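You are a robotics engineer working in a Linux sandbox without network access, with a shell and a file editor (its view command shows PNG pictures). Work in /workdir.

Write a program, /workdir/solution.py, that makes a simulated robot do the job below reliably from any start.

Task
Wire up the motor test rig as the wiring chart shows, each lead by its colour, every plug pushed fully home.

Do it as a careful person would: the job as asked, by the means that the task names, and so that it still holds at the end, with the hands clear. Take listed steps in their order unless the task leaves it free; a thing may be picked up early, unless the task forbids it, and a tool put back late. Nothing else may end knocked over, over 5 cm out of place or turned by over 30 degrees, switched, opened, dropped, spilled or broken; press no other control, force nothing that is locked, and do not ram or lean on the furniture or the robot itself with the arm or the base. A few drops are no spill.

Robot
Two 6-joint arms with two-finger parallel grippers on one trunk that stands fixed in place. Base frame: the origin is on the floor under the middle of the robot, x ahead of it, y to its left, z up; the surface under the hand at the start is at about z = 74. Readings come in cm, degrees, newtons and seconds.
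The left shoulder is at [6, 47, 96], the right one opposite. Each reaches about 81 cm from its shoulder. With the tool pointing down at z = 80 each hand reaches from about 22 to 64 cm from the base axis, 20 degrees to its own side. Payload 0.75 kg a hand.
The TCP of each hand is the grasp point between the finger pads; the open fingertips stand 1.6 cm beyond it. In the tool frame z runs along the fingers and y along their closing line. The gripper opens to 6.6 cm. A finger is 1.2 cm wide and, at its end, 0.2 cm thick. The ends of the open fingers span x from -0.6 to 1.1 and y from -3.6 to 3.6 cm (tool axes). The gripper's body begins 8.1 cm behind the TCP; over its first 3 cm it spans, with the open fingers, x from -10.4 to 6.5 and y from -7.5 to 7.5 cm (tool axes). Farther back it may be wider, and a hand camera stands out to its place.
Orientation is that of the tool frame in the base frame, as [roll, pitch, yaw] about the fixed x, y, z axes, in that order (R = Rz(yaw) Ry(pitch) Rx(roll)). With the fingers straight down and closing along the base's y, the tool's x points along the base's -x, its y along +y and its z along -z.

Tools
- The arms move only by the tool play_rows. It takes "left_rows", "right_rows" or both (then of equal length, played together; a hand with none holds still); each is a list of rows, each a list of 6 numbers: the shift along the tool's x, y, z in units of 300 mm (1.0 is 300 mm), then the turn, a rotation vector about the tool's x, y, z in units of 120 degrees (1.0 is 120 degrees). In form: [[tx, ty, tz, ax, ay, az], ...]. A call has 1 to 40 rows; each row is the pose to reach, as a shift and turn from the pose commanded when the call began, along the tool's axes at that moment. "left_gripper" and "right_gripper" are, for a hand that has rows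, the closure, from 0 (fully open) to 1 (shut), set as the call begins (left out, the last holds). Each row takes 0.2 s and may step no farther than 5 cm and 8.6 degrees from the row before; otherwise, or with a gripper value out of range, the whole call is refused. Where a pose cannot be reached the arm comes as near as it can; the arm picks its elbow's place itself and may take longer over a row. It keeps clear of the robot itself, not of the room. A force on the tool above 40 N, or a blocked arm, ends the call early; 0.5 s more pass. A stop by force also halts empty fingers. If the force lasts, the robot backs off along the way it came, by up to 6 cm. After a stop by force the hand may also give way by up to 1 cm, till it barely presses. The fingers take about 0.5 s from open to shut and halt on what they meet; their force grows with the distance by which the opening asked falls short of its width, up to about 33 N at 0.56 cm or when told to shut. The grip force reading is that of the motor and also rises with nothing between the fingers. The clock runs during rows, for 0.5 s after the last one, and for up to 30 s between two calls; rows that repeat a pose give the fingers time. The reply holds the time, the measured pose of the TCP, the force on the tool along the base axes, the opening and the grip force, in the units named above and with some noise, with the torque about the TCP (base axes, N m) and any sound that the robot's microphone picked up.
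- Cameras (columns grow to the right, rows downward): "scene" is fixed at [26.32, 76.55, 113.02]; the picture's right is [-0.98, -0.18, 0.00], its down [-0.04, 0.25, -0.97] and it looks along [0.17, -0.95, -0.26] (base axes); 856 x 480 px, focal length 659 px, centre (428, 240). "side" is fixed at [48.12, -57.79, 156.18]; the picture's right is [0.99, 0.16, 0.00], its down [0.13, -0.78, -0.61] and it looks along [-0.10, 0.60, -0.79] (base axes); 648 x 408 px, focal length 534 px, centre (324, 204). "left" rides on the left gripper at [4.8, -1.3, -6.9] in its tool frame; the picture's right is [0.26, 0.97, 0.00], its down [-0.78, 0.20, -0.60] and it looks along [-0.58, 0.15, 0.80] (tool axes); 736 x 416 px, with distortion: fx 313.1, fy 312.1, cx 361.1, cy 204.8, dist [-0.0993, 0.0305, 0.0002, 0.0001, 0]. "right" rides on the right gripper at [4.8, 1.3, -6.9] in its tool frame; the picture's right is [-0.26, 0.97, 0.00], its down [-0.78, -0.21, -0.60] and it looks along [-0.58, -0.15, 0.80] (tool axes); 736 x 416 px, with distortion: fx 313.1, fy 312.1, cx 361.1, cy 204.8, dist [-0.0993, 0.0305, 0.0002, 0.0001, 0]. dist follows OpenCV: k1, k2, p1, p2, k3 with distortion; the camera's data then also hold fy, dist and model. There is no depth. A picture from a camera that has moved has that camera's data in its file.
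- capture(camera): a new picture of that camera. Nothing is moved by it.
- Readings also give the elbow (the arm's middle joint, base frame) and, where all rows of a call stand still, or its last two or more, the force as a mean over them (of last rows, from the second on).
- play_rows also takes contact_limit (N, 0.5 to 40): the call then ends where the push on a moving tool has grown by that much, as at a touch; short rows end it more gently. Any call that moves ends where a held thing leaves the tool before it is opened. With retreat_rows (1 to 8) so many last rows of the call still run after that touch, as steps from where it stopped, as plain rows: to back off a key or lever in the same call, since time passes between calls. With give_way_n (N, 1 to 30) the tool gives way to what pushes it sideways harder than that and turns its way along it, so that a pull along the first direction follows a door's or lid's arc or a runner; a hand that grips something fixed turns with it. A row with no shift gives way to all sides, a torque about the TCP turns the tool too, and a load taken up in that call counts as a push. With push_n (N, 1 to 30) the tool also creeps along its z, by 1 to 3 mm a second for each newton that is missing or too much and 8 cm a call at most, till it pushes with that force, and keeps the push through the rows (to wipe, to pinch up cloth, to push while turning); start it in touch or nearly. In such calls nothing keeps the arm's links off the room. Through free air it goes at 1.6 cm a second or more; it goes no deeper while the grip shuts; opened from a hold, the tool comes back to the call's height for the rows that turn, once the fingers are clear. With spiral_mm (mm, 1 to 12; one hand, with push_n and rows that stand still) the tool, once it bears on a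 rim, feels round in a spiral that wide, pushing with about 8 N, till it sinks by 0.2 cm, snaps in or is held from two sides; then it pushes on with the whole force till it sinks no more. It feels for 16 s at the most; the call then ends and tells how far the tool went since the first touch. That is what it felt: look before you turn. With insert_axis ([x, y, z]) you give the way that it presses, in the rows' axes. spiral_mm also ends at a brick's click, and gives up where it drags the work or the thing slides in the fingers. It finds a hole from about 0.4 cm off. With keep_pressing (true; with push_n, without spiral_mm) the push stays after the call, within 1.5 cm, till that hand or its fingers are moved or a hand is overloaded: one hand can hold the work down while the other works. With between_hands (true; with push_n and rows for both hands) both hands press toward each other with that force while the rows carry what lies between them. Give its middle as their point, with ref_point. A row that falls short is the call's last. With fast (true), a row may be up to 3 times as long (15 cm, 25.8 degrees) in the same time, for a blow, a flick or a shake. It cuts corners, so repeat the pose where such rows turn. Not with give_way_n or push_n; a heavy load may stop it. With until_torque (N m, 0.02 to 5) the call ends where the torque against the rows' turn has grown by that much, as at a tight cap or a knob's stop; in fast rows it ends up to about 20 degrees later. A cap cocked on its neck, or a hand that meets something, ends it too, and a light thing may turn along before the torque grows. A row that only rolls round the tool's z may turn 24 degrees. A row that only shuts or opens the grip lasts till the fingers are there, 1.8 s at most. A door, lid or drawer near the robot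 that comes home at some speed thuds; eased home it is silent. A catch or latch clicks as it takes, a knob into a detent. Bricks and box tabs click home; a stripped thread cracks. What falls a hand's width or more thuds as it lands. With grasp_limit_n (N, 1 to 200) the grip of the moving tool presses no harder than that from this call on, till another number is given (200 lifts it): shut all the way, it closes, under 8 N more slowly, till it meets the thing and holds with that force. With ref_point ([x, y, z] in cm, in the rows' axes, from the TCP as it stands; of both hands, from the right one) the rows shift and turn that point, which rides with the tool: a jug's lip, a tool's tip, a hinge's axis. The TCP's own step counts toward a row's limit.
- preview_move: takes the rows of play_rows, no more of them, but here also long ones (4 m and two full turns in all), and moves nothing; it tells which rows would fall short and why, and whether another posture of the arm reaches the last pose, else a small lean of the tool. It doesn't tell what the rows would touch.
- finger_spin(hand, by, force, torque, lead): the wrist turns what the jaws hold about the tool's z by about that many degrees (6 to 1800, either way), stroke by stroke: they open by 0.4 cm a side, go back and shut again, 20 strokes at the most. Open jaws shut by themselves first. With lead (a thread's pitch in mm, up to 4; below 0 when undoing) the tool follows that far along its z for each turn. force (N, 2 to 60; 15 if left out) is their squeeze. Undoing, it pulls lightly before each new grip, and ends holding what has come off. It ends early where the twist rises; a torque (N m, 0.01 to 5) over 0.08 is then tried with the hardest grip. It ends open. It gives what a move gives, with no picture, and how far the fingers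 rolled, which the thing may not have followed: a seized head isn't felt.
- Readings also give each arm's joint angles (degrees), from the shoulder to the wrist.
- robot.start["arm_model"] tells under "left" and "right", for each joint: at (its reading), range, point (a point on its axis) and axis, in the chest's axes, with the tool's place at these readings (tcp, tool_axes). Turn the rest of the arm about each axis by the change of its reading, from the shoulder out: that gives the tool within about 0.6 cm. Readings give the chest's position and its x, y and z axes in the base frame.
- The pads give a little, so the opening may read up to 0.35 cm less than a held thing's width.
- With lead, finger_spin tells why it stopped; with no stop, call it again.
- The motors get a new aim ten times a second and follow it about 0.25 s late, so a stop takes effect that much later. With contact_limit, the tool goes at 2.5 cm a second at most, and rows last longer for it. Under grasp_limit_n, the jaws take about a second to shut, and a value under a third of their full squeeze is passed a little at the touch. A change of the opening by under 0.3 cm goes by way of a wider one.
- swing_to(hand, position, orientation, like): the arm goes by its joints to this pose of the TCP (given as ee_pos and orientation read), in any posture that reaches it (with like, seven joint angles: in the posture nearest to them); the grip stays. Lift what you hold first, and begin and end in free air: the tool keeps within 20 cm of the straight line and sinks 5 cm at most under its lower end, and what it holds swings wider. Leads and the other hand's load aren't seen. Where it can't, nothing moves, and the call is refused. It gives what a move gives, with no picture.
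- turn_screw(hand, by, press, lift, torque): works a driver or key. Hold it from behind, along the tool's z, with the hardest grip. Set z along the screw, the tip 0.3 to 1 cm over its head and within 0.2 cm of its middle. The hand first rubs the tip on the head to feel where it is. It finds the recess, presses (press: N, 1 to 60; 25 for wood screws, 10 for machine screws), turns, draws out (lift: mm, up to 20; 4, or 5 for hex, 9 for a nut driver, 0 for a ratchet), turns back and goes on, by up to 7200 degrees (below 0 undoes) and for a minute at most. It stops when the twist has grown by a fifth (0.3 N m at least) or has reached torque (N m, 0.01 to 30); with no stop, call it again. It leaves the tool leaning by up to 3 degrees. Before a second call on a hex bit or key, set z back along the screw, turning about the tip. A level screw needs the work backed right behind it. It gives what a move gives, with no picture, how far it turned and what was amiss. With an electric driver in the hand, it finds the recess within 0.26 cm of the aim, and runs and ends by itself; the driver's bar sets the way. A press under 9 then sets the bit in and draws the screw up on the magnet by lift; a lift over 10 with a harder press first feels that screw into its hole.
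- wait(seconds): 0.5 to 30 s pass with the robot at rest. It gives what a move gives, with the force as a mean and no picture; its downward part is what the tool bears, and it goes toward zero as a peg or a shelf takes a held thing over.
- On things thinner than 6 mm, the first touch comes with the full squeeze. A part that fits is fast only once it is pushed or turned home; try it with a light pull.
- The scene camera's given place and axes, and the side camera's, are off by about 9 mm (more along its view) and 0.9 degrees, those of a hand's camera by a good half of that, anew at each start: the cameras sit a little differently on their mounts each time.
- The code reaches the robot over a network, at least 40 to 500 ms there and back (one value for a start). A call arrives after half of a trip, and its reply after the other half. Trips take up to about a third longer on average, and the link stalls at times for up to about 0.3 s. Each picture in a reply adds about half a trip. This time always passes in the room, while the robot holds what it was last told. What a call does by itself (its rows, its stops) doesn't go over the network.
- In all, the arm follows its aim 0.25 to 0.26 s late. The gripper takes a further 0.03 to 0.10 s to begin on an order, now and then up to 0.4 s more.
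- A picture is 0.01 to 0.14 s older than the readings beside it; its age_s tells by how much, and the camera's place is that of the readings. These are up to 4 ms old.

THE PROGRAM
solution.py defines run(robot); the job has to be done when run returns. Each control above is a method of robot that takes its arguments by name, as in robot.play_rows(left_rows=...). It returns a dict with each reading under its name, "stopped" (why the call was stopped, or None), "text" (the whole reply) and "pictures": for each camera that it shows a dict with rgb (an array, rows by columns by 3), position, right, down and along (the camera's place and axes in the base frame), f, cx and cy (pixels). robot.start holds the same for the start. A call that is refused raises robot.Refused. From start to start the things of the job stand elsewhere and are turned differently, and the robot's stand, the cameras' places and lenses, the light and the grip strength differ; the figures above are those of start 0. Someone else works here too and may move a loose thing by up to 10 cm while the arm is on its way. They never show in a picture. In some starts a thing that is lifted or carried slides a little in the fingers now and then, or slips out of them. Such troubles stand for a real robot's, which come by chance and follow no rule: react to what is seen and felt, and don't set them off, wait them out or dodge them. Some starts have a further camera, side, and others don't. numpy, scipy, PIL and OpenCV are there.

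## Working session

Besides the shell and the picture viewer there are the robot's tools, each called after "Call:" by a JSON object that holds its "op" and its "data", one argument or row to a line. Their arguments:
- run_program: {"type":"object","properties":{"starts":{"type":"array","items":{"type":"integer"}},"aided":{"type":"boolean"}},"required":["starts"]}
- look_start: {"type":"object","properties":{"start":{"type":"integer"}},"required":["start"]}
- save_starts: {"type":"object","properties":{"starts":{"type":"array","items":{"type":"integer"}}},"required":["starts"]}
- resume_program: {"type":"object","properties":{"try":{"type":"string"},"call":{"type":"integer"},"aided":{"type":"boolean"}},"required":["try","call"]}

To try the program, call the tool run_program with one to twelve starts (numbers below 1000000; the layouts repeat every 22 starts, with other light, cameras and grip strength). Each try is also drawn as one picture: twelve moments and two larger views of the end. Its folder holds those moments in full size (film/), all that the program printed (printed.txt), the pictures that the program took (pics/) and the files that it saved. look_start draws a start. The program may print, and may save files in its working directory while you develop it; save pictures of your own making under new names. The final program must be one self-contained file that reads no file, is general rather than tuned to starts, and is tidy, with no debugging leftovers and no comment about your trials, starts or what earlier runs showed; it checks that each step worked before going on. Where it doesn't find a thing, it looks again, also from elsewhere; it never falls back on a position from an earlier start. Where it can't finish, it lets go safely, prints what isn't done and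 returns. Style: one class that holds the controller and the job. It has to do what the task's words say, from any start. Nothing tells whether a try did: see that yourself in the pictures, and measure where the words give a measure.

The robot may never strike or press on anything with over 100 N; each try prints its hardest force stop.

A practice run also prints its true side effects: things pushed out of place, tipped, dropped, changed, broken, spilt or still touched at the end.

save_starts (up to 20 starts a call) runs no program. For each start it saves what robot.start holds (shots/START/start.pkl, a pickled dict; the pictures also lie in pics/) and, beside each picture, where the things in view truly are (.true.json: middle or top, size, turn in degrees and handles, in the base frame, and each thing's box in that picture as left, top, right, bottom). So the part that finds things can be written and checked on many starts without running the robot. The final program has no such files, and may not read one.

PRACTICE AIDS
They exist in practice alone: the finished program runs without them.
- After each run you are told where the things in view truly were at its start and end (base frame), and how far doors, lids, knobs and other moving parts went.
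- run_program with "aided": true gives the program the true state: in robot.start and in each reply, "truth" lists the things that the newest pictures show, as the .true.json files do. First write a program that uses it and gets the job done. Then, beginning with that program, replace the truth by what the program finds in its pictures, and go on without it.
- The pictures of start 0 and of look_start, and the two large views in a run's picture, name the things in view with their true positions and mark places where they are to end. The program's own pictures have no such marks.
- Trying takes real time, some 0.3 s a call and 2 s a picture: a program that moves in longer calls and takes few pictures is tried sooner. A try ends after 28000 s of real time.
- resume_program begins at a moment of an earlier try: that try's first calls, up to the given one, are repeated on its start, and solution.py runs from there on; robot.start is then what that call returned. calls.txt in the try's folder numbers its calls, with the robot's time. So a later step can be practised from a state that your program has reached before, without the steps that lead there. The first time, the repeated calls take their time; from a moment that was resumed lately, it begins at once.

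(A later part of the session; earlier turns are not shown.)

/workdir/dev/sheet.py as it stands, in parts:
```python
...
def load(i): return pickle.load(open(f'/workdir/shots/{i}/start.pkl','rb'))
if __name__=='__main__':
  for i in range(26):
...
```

```bash
cd /workdir; cat > dev/mont.py <<'E'
import sys, cv2, numpy as np, glob, os
def mont(ims, cols=2, scale=1.0):
    h=max(i.shape[0] for i in ims); w=max(i.shape[1] for i in ims)
    ims=[cv2.copyMakeBorder(i,0,h-i.shape[0],0,w-i.shape[1],cv2.BORDER_CONSTANT) for i in ims]
    while len(ims)%cols: ims.append(np.zeros_like(ims[0]))
    m=np.vstack([np.hstack(ims[j:j+cols]) for j in range(0,len(ims),cols)])
    return cv2.resize(m,None,fx=scale,fy=scale,interpolation=cv2.INTER_AREA if scale<1 else cv2.INTER_CUBIC) if scale!=1 else m
if __name__=='__main__':
    out,cols,scale=sys.argv[1],int(sys.argv[2]),float(sys.argv[3])
    ims=[]
    for f in sys.argv[4:]:
        im=cv2.imread(f)
        if 'left' in f or 'right' in f: im=im[::-1,::-1].copy()
        cv2.putText(im,os.path.basename(f)[:-4],(5,20),0,0.6,(0,0,255),2); ims.append(im)
    cv2.imwrite(out,mont(ims,cols,scale))
E
P=runs/003_start0/pics; python3 dev/mont.py v/a.jpg 2 1 $P/002_left.png $P/005_left.png $P/007_left.png $P/009_left.png $P/013_right.png $P/018_right.png $P/020_right.png $P/022_right.png
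```

```text
(no output)
```

View /workdir/v/a.jpg

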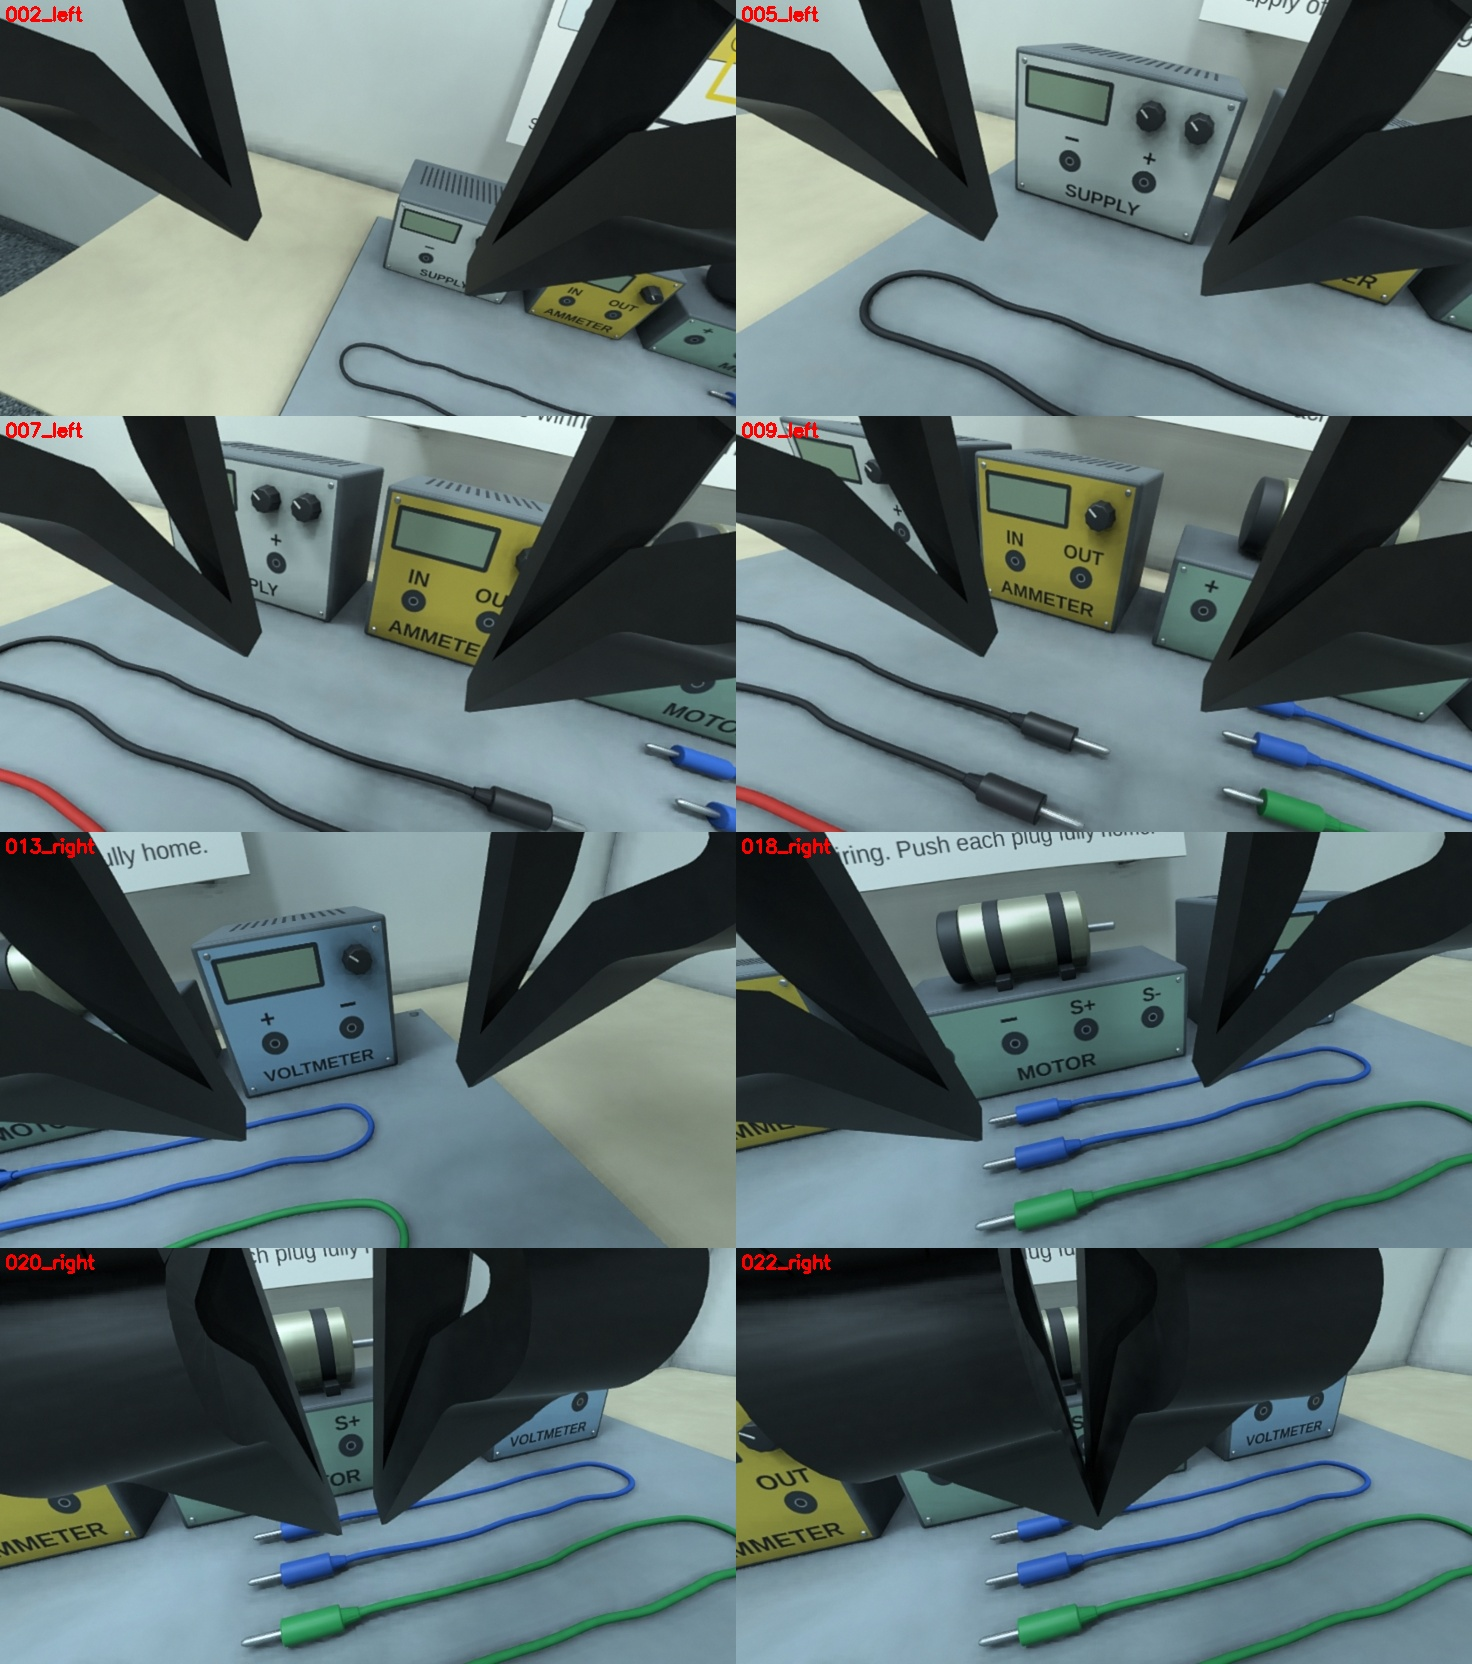

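```bash
cd /workdir; cat > dev/ba0.py <<'E'
import numpy as np, json, cv2
from scipy.optimize import least_squares
from scipy.spatial.transform import Rotation as Rot
np.set_printoptions(precision=2, suppress=True, linewidth=200)
obs={'005_left':((736,0),dict(sm=(1069,160),sp=(1143,181),sTL=(1018,50),sTR=(1240,98),sBR=(1193,243),sBL=(1017,189))),
'002_left':((0,0),dict(sm=(425,258),sTL=(398,203),sBL=(384,267),aI=(567,300),aO=(613,315),mp=(694,339),aTR=(685,283),aBR=(625,338),b2=(709,393),corner=(378,218))),
'007_left':((0,416),dict(sp=(276,563),sTR=(338,477),sBR=(330,622),aTL=(391,481),aBL=(367,633),aI=(413,600),aO=(488,622),b2=(645,747),b1=(676,801))),
'009_left':((736,416),dict(aTL=(978,456),aTR=(1136,480),aBR=(1116,632),aI=(1014,560),aO=(1080,577),mp=(1203,610),mTL=(1175,559),mBL=(1153,641),sp=(901,531),k2=(1109,751),k1=(1082,824),b1=(1223,735),g2=(1222,792))),
'018_right':((736,832),dict(mm=(1014,1043),mS=(1085,1029),mT=(1152,1016),mTR=(1186,971),mBR=(1186,1052),b2=(990,1119),b1=(984,1166),g2=(976,1226))),
'022_right':((736,1248),dict(aO=(800,1502),aBR=(859,1547),mBL=(922,1527),vp=(1263,1410),vm=(1315,1401),vBL=(1230,1460),vBR=(1339,1436),b2=(990,1537),b1=(984,1584),g2=(979,1642))),
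'013_right':((0,832),dict(vTL=(199,949),vTR=(384,917),vBR=(397,1063),vBL=(247,1098),vp=(274,1043),vm=(351,1027)))}
O=np.array([48.1,-8.3,0])
known=dict(b2=(3.3,-2.7,76),b1=(-.3,-2.7,76),g2=(-3.7,-2.7,76),k2=(-3.7,2.7,76),k1=(-7.3,2.7,76))
names=sorted({k for o in obs.values() for k in o[1]}-set(known))
cams={n:json.load(open(f'runs/003_start0/pics/{n}.json')) for n in obs}
def proj(c,d,P):
    R=Rot.from_rotvec(d[3:]).as_matrix()@np.array([c['right'],c['down'],c['along']]).T
    q=R.T@(P+O-np.array(c['position'])-d[:3]); x=q[:2]/q[2]; r=x@x
    x=x*(1+c['dist'][0]*r+c['dist'][1]*r*r); return np.array([c['f']*x[0]+c['cx'],c['fy']*x[1]+c['cy']])
def res(v):
    P=dict(known); P.update({n:v[3*i:3*i+3] for i,n in enumerate(names)}); D=v[3*len(names):].reshape(-1,6); r=[]
    for d,(n,(o,pts)) in zip(D,obs.items()):
        for k,(x,y) in pts.items(): r+=list(proj(cams[n],d,np.array(P[k]))-[735-(x-o[0]),415-(y-o[1])])
        r+=list(d[:3]/1.0)+list(d[3:]/0.06)
    for k in names:
        if k[1]=='B': r.append((P[k][2]-75.5)/0.03)
        if k[1] in 'BT' and len(k)==3: r.append((P[k][0]-P['aBR'][0])/0.03)
        if len(k)==2: r.append((P[k][0]-P['aBR'][0]+0.1)/0.05)
        if k=='corner': r+=list((P[k]-np.array([16.5,38,75.4]))/0.2)
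    return np.array(r)
v0=np.r_[np.tile([7,0,80.],len(names)),np.zeros(6*len(obs))]
s=least_squares(res,v0); print(np.sqrt(np.mean(s.fun**2)))
for i,n in enumerate(names): print(n,s.x[3*i:3*i+3])
for d,n in zip(s.x[3*len(names):].reshape(-1,6),obs): print(n,d[:3],np.degrees(d[3:]))
E
python3 dev/ba0.py
python3 - <<'E'
import cv2, numpy as np
a=cv2.imread('/workdir/runs/003_start0/pics/013_right.png')[::-1,::-1][70:280,180:420]
b=cv2.imread('/workdir/runs/003_start0/pics/009_left.png')[::-1,::-1][205:415,180:420]
cv2.imwrite('/workdir/v/a.png',cv2.resize(np.hstack([a,b]),None,fx=3,fy=3,interpolation=cv2.INTER_CUBIC))
E
```

```text
1.331062609410658
aBL [ 7.02 16.61 75.49]
aBR [ 7.02  5.66 75.53]
aI [ 6.92 13.85 79.37]
aO [ 7.06  8.31 79.17]
aTL [ 7.03 16.79 86.45]
aTR [ 7.03  5.77 86.41]
corner [16.35 38.25 75.27]
mBL [ 7.06  2.19 75.54]
mBR [  7.03 -17.37  75.5 ]
mS [ 6.92 -9.67 79.14]
mT [  6.92 -14.56  79.21]
mTL [ 7.02  2.34 82.23]
mTR [  7.02 -17.18  82.11]
mm [ 6.92 -4.8  79.07]
mp [ 6.93 -0.36 79.27]
sBL [ 7.03 34.89 75.5 ]
sBR [ 7.02 19.84 75.49]
sTL [ 7.02 35.04 86.21]
sTR [ 7.02 20.28 86.26]
sm [ 6.93 30.48 79.38]
sp [ 6.9  24.73 79.36]
vBL [  7.03 -21.37  75.51]
vBR [  7.01 -33.44  75.5 ]
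vTL [  7.02 -21.28  86.45]
vTR [  7.02 -33.08  86.89]
vm [  6.94 -29.88  79.42]
vp [  6.93 -24.27  79.43]
005_left [ 0.09  0.47 -0.13] [-3.42  1.22  2.91]
002_left [1.05 0.59 1.43] [-3.55  4.3   2.17]
007_left [ 0.25 -0.09  0.15] [-3.41  2.32  3.21]
009_left [ 0.38 -0.34  0.13] [-2.82  2.71  2.37]
018_right [ 0.8  -0.97 -0.11] [-1.35  0.34  0.  ]
022_right [ 0.29  0.26 -2.57] [-2.48 -6.77 -3.29]
013_right [-0.84  0.31 -0.09] [-2.69 -1.52 -4.58]
```

View /workdir/v/a.png

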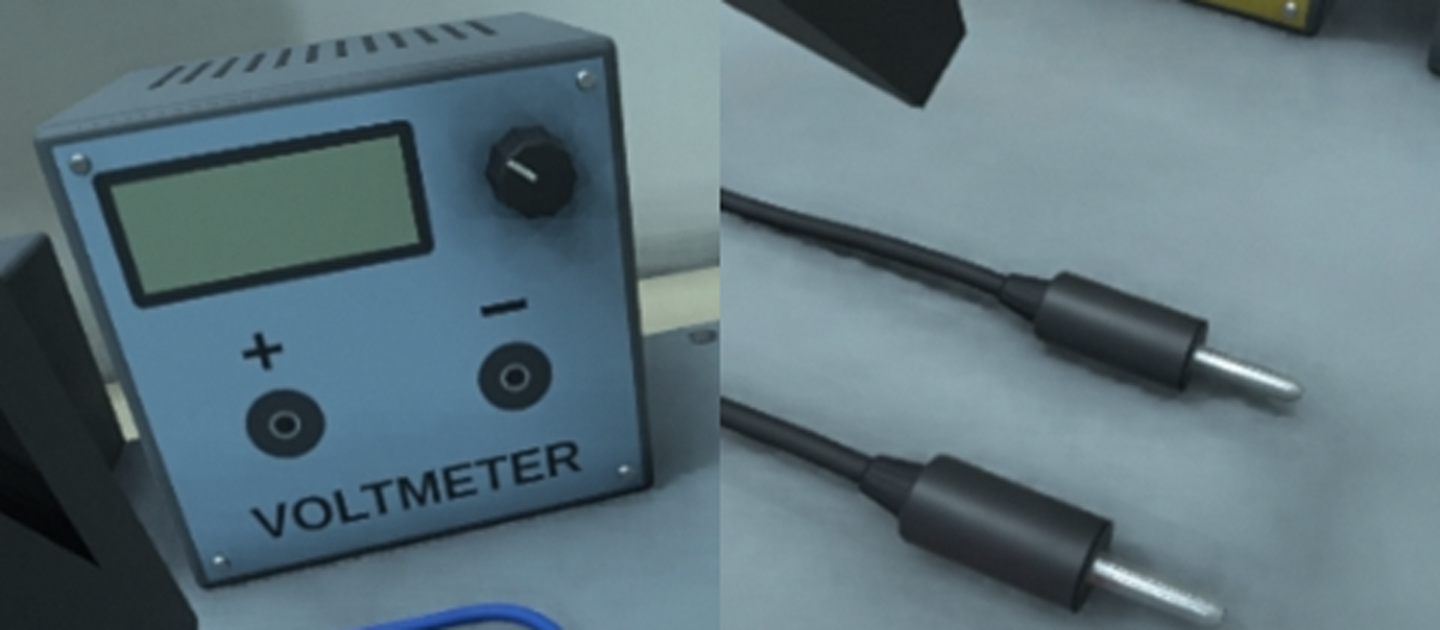

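```bash
cd /workdir; cat >> dev/ba0.py <<'E'
D=s.x[3*len(names):].reshape(-1,6)
def rect(n,y0,y1,S=30):
    c=cams[n]; d=D[list(obs).index(n)]
    Y,Z=np.meshgrid(np.arange(y0*S,y1*S,-1)/S,np.arange(88*S,74.5*S,-1)/S)
    P=np.stack([np.full_like(Y,7.0),Y,Z],-1)
    R=Rot.from_rotvec(d[3:]).as_matrix()@np.array([c['right'],c['down'],c['along']]).T
    q=(P+O-np.array(c['position'])-d[:3])@R; x=q[...,:2]/q[...,2:]; r=(x*x).sum(-1,keepdims=True)
    x=x*(1+c['dist'][0]*r+c['dist'][1]*r*r)
    im=cv2.remap(cv2.imread(f'runs/003_start0/pics/{n}.png'),(c['f']*x[...,0]+c['cx']).astype('f4'),(c['fy']*x[...,1]+c['cy']).astype('f4'),cv2.INTER_CUBIC)
    for y in range(y1+1,y0):
        cv2.line(im,((y0-y)*S,0),((y0-y)*S,8),(0,0,255)); 
        if y%2==0: cv2.putText(im,str(y),((y0-y)*S-10,20),0,.4,(0,0,255))
    for z in range(75,88):
        cv2.line(im,(0,(88-z)*S),(8,(88-z)*S),(0,0,255)); cv2.putText(im,str(z),(9,(88-z)*S+4),0,.4,(0,0,255))
    return im
from mont import mont
cv2.imwrite('v/a.jpg',mont([rect('005_left',38,16),rect('009_left',19,-3),rect('018_right',3,-19),rect('013_right',-17,-39)]))
E
cd /workdir; PYTHONPATH=dev python3 dev/ba0.py >/dev/null
```

```text
Traceback (most recent call last):
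  File "/workdir/dev/ba0.py", line 1, in <module>
    import numpy as np, json, cv2
ModuleNotFoundError: No module named 'cv2'
```

View /workdir/v/a.jpg

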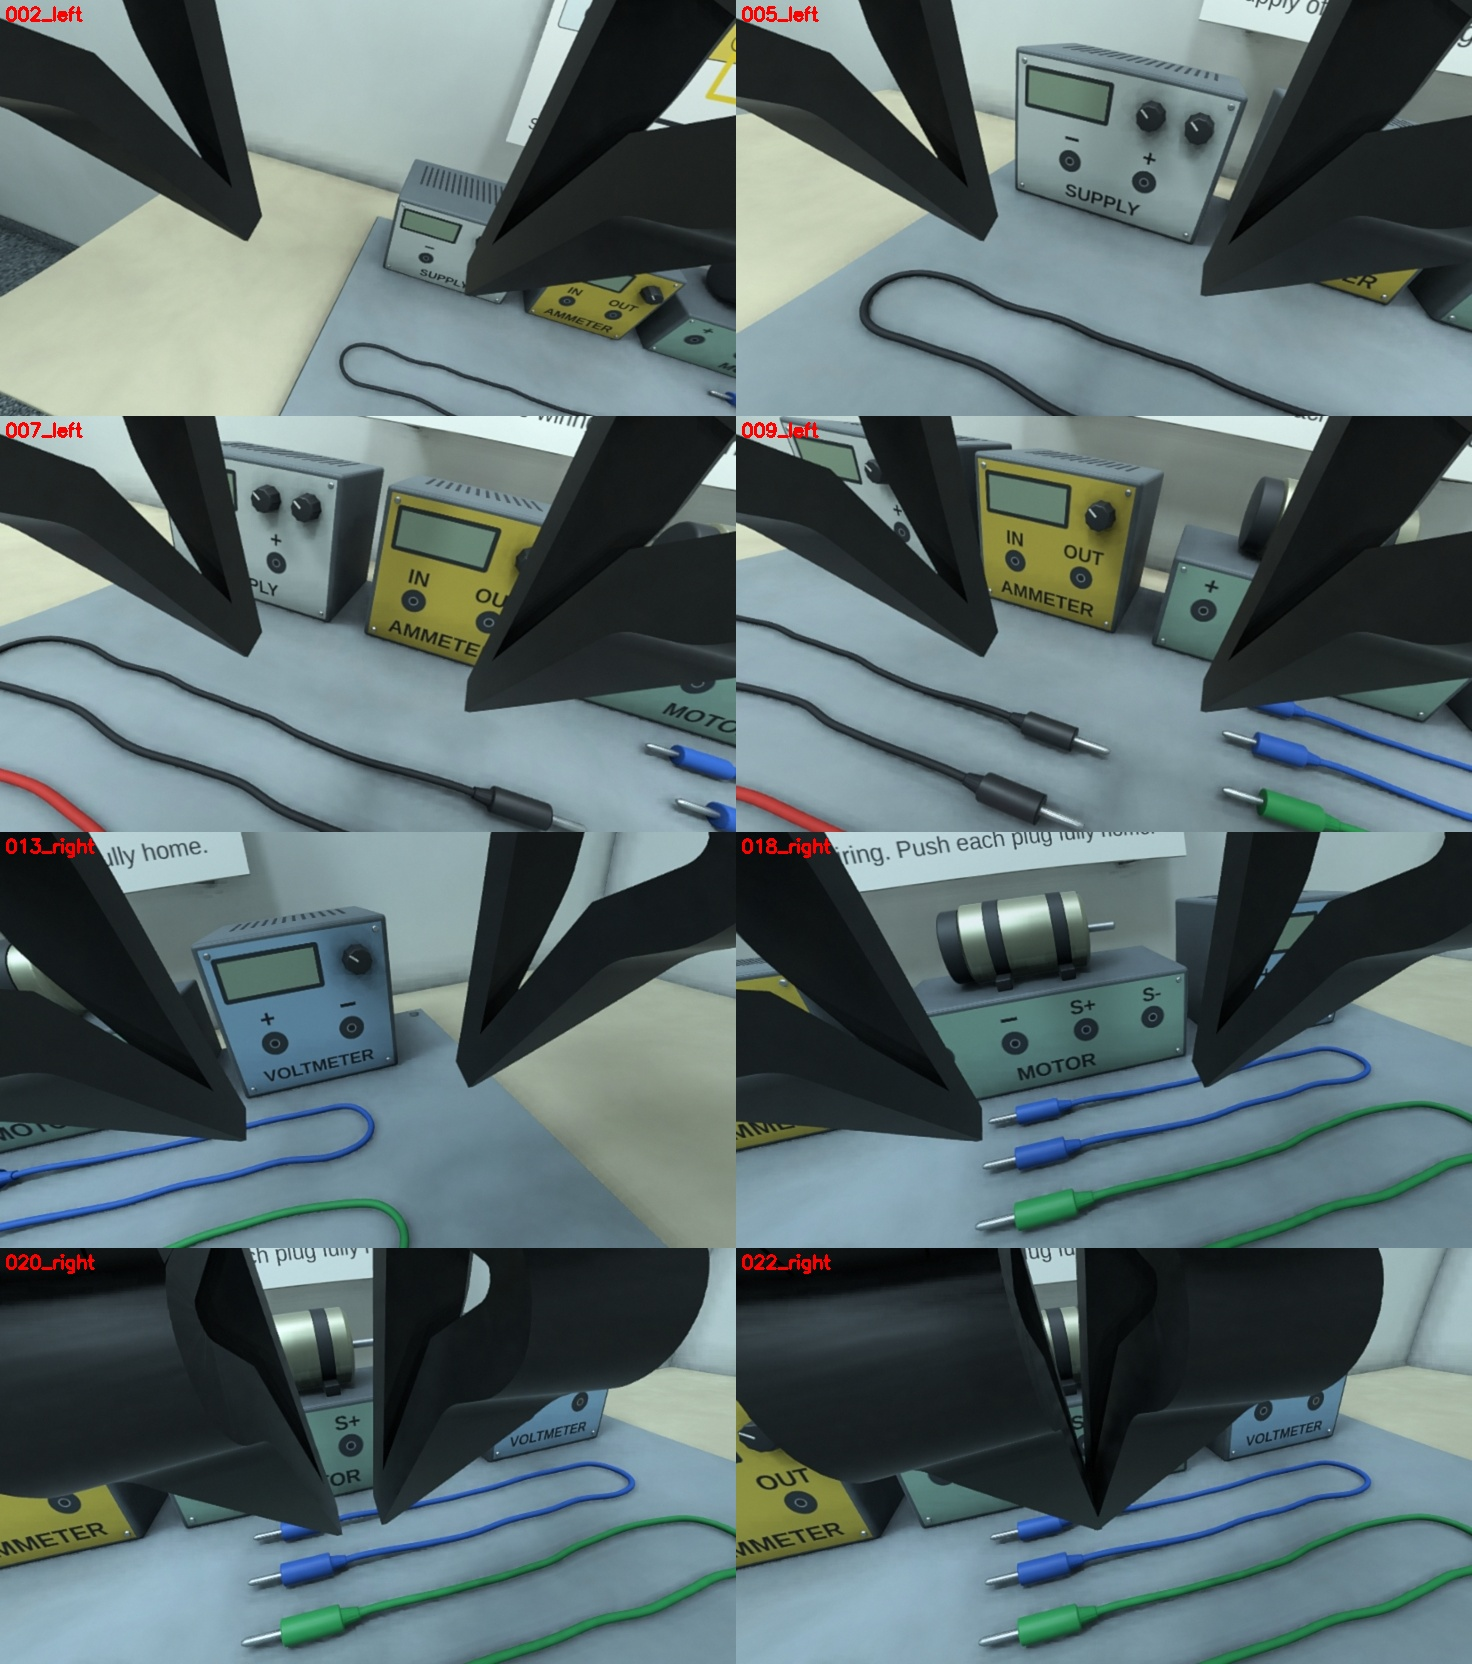

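```bash
cd /workdir; python3 dev/ba0.py >/dev/null && echo ok
```

```text
ok
```

View /workdir/v/a.jpg

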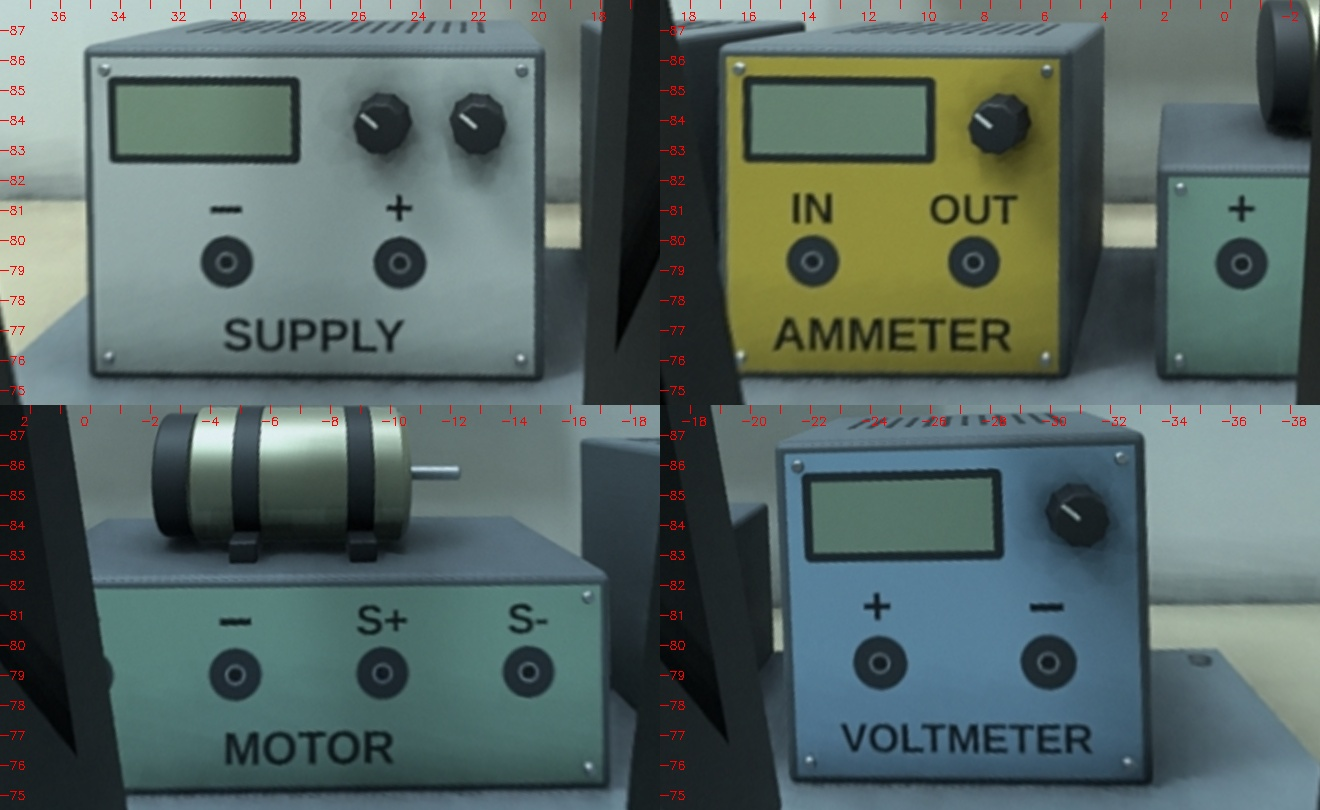

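```bash
cd /workdir; cat > dev/kin.py <<'E'
import numpy as np
from scipy.spatial.transform import Rotation as Rot
np.set_printoptions(precision=2, suppress=True, linewidth=200)
def rx(a): c,s=np.cos(np.radians(a)),np.sin(np.radians(a)); return np.array([[1,0,0],[0,c,-s],[0,s,c]])
def ry(a): c,s=np.cos(np.radians(a)),np.sin(np.radians(a)); return np.array([[c,0,s],[0,1,0],[-s,0,c]])
def rz(a): c,s=np.cos(np.radians(a)),np.sin(np.radians(a)); return np.array([[c,-s,0],[s,c,0],[0,0,1]])
def Rm(rpy): return Rot.from_euler('xyz',rpy,degrees=True).as_matrix()
def T(R=np.eye(3),p=(0,0,0)):
    M=np.eye(4); M[:3,:3]=R; M[:3,3]=p; return M
def tool(yaw,pitch,roll=0): return rz(yaw)@rx(roll)@ry(-pitch)@np.diag([-1.,1,-1])
L1,L2,L3=30.594,30.0,20.0
SH={'left':np.array([6,47,96.]),'right':np.array([6,-47,96.])}
SG={'left':np.array([-1,1,1,-1,1,-1.]),'right':np.ones(6)}
LIM=np.array([[-175,175],[-104,70],[2,178],[-175,175],[-105,126],[-175,175.]])
def q6(r,h): return np.array(r[h+'_joint angles'])[[0,1,3,4,5,6]]
def fk(h,q):
    q=q*SG[h]; A=rz(q[0]); U=A@ry(q[1]-78.69); F=U@ry(q[2]-11.31); G=F@rx(q[3]); W=G@ry(q[4]); E=W@rx(q[5])
    s=SH[h]; e=s+L1*U[:,0]; w=e+L2*F[:,0]
    ax=np.array([[0,0,1],A[:,1],A[:,1],F[:,0],G[:,1],W[:,0]])*SG[h][:,None]
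    return T(E@ry(90),w+L3*E[:,0]),ax,np.array([s,s,e,w,w,w])
def ik(h,M):
    w=M[:3,3]-L3*M[:3,2]-SH[h]; r=np.hypot(w[0],w[1]); d=np.linalg.norm(w)
    c=(d*d-L1*L1-L2*L2)/(2*L1*L2)
    if abs(c)>1: return None
    g=np.arccos(c); e1=np.degrees(np.arctan2(w[2],r)+np.arctan2(L2*np.sin(g),L1+L2*np.cos(g))); g=np.degrees(g)
    yaw=np.degrees(np.arctan2(w[1],w[0])); W=(rz(yaw)@ry(g-e1)).T@M[:3,:3]@ry(-90)
    b=np.arccos(np.clip(W[0,0],-1,1)); a=np.arctan2(W[1,0],-W[2,0]); cc=np.arctan2(W[0,1],W[0,2])
    return np.r_[yaw,78.69-e1,g+11.31,np.degrees([a,b,cc])]*SG[h]
def ok(h,M):
    q=ik(h,M)
    return q is not None and (q>LIM[:,0]+5).all() and (q<LIM[:,1]-5).all() and q[2]>38 and q[4]>15
def pose(r,h): return T(Rm(r[h+'_orientation']),r[h+'_ee_pos'])
class C:
    def __init__(s,robot):
        s.r=robot; s.last=robot.start; s.log=[]
        s.cmd={h:pose(s.last,h) for h in('left','right')}
    def go(s,h,M,step=2.5,hold=1,**kw):
        D=np.linalg.inv(s.cmd[h])@M; d=D[:3,3]; w=Rot.from_matrix(D[:3,:3]).as_rotvec()
        n=int(max(1,np.ceil(np.linalg.norm(d)/step),np.ceil(np.degrees(np.linalg.norm(w))/7)))
        rows=[list(d*k/n/30)+list(np.degrees(w)*k/n/120) for k in range(1,n+1)]
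        rows+= [rows[-1]]*hold
        s.last=s.r.play_rows(**{h+'_rows':[[float(x) for x in r] for r in rows]},**kw)
        s.cmd[h]=M.copy(); m=pose(s.last,h)
        e=np.degrees(Rot.from_matrix(m[:3,:3]@M[:3,:3].T).as_rotvec())
        print(h,'to',M[:3,3],'err',m[:3,3]-M[:3,3],e,'F',s.last[h+'_wrist_force'],s.last['stopped'],'t',s.last['clock'],q6(s.last,h),s.last[h+'_grip_width'])
        return s.last
    def cap(s,c):
        r=s.r.capture(camera=c); s.log.append(dict(cam=c,pic=r['pictures'][c],truth=r.get('truth'),read=s.last,cmd=dict(s.cmd))); return r
if __name__=='__main__':
    import pickle
    for i in range(3):
        s=pickle.load(open(f'/workdir/shots/{i}/start.pkl','rb'))
        for h in SH:
            M=pose(s,h); print(ik(h,M),q6(s,h),fk(h,q6(s,h))[0][:3,3]-M[:3,3])
            p=s['pictures'][h]; Cm=T(np.array([p['right'],p['down'],p['along']]).T,p['position']); print((np.linalg.inv(M)@Cm)[:3].ravel())
E
python3 dev/kin.py
cat > solution.py <<'E'
import sys, pickle; sys.path.insert(0,'/workdir/dev')
from kin import *
def run(robot):
    c=C(robot); rng=np.random.default_rng(int(abs(robot.start['left_ee_pos'][0]*100)))
    t=[x for x in robot.start['truth'] if 'rig' in x['name']][0]
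    G=T(rz(t['yaw']+90),t['centre'][:2]+[0])
    park={'left':T(tool(0,10),[32,36,100]),'right':T(tool(0,10),[32,-36,100])}
    for h in park: c.go(h,park[h])
    for h,sg in(('left',1),('right',-1)):
        n=0; cur=park[h]
        while n<36:
            kind=n//12
            if kind==0: M=G@T(tool(rng.uniform(-30,30),rng.uniform(10,32),rng.uniform(-30,30)),[rng.uniform(-13,-4),sg*rng.uniform(-10,34),rng.uniform(83,92)])
            elif kind==1: M=G@T(tool(rng.uniform(-5,5),rng.uniform(20,30),sg*rng.uniform(-30,10)),[rng.uniform(-4,0),sg*rng.uniform(-10,32),rng.uniform(81,82)])
            else: M=G@T(tool(-sg*rng.uniform(50,100),rng.uniform(15,30),rng.uniform(-15,15)),[rng.uniform(-14,-4),sg*rng.uniform(-4,20),rng.uniform(81,88)])
            if not ok(h,M) or np.linalg.norm(M[:3,3]-cur[:3,3])>22 and n%12: continue
            c.go(h,M,**{h+'_gripper':0 if n%6 else [0.5,0.82][n//6%2]},hold=2); c.cap(h); n+=1; cur=M
            if n%9==0: c.cap('scene')
        c.go(h,park[h])
    pickle.dump(dict(log=c.log,G=G,start=robot.start),open('log.pkl','wb'))
E
```

```text
[61.08 20.97 64.09 -0.08 95.7  61.07] [61.1 21.1 64.   0.  95.7 61. ] [-0.01 -0.06 -0.06]
[ 0.26 -0.78 -0.58  4.76  0.97  0.2   0.15 -1.25 -0.   -0.6   0.8  -6.97]
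[31.79  1.32 86.26  0.01 93.   31.69] [31.7  1.5 86.1  0.1 93.  31.6] [ 0.09  0.02 -0.03]
[-0.26 -0.78 -0.58  4.71  0.97 -0.21 -0.15  1.22 -0.   -0.6   0.8  -6.99]
[35.7   6.32 81.7  -0.11 92.67 35.69] [35.6  6.5 81.6  0.  92.7 35.5] [ 0.06 -0.01 -0.07]
[ 0.25 -0.78 -0.58  4.69  0.97  0.2   0.15 -1.23  0.   -0.6   0.8  -7.02]
[51.32 13.78 78.24  0.08 88.68 51.32] [51.3 13.9 78.2  0.1 88.7 51.3] [ 0.02  0.01 -0.07]
[-0.26 -0.78 -0.58  4.76  0.97 -0.2  -0.15  1.16  0.   -0.6   0.8  -6.94]
[53.64 25.17 60.34 -0.01 95.35 53.64] [53.6 25.3 60.3  0.  95.3 53.5] [ 0.05 -0.02 -0.09]
[ 0.25 -0.78 -0.58  4.77  0.97  0.2   0.15 -1.18  0.   -0.6   0.8  -7.  ]
[25.04  9.31 82.69  0.11 88.72 24.94] [25.   9.4 82.6  0.1 88.8 24.9] [ 0.03 -0.02 -0.02]
[-0.26 -0.78 -0.58  4.67  0.97 -0.21 -0.15  1.27  0.   -0.6   0.8  -6.97]
```

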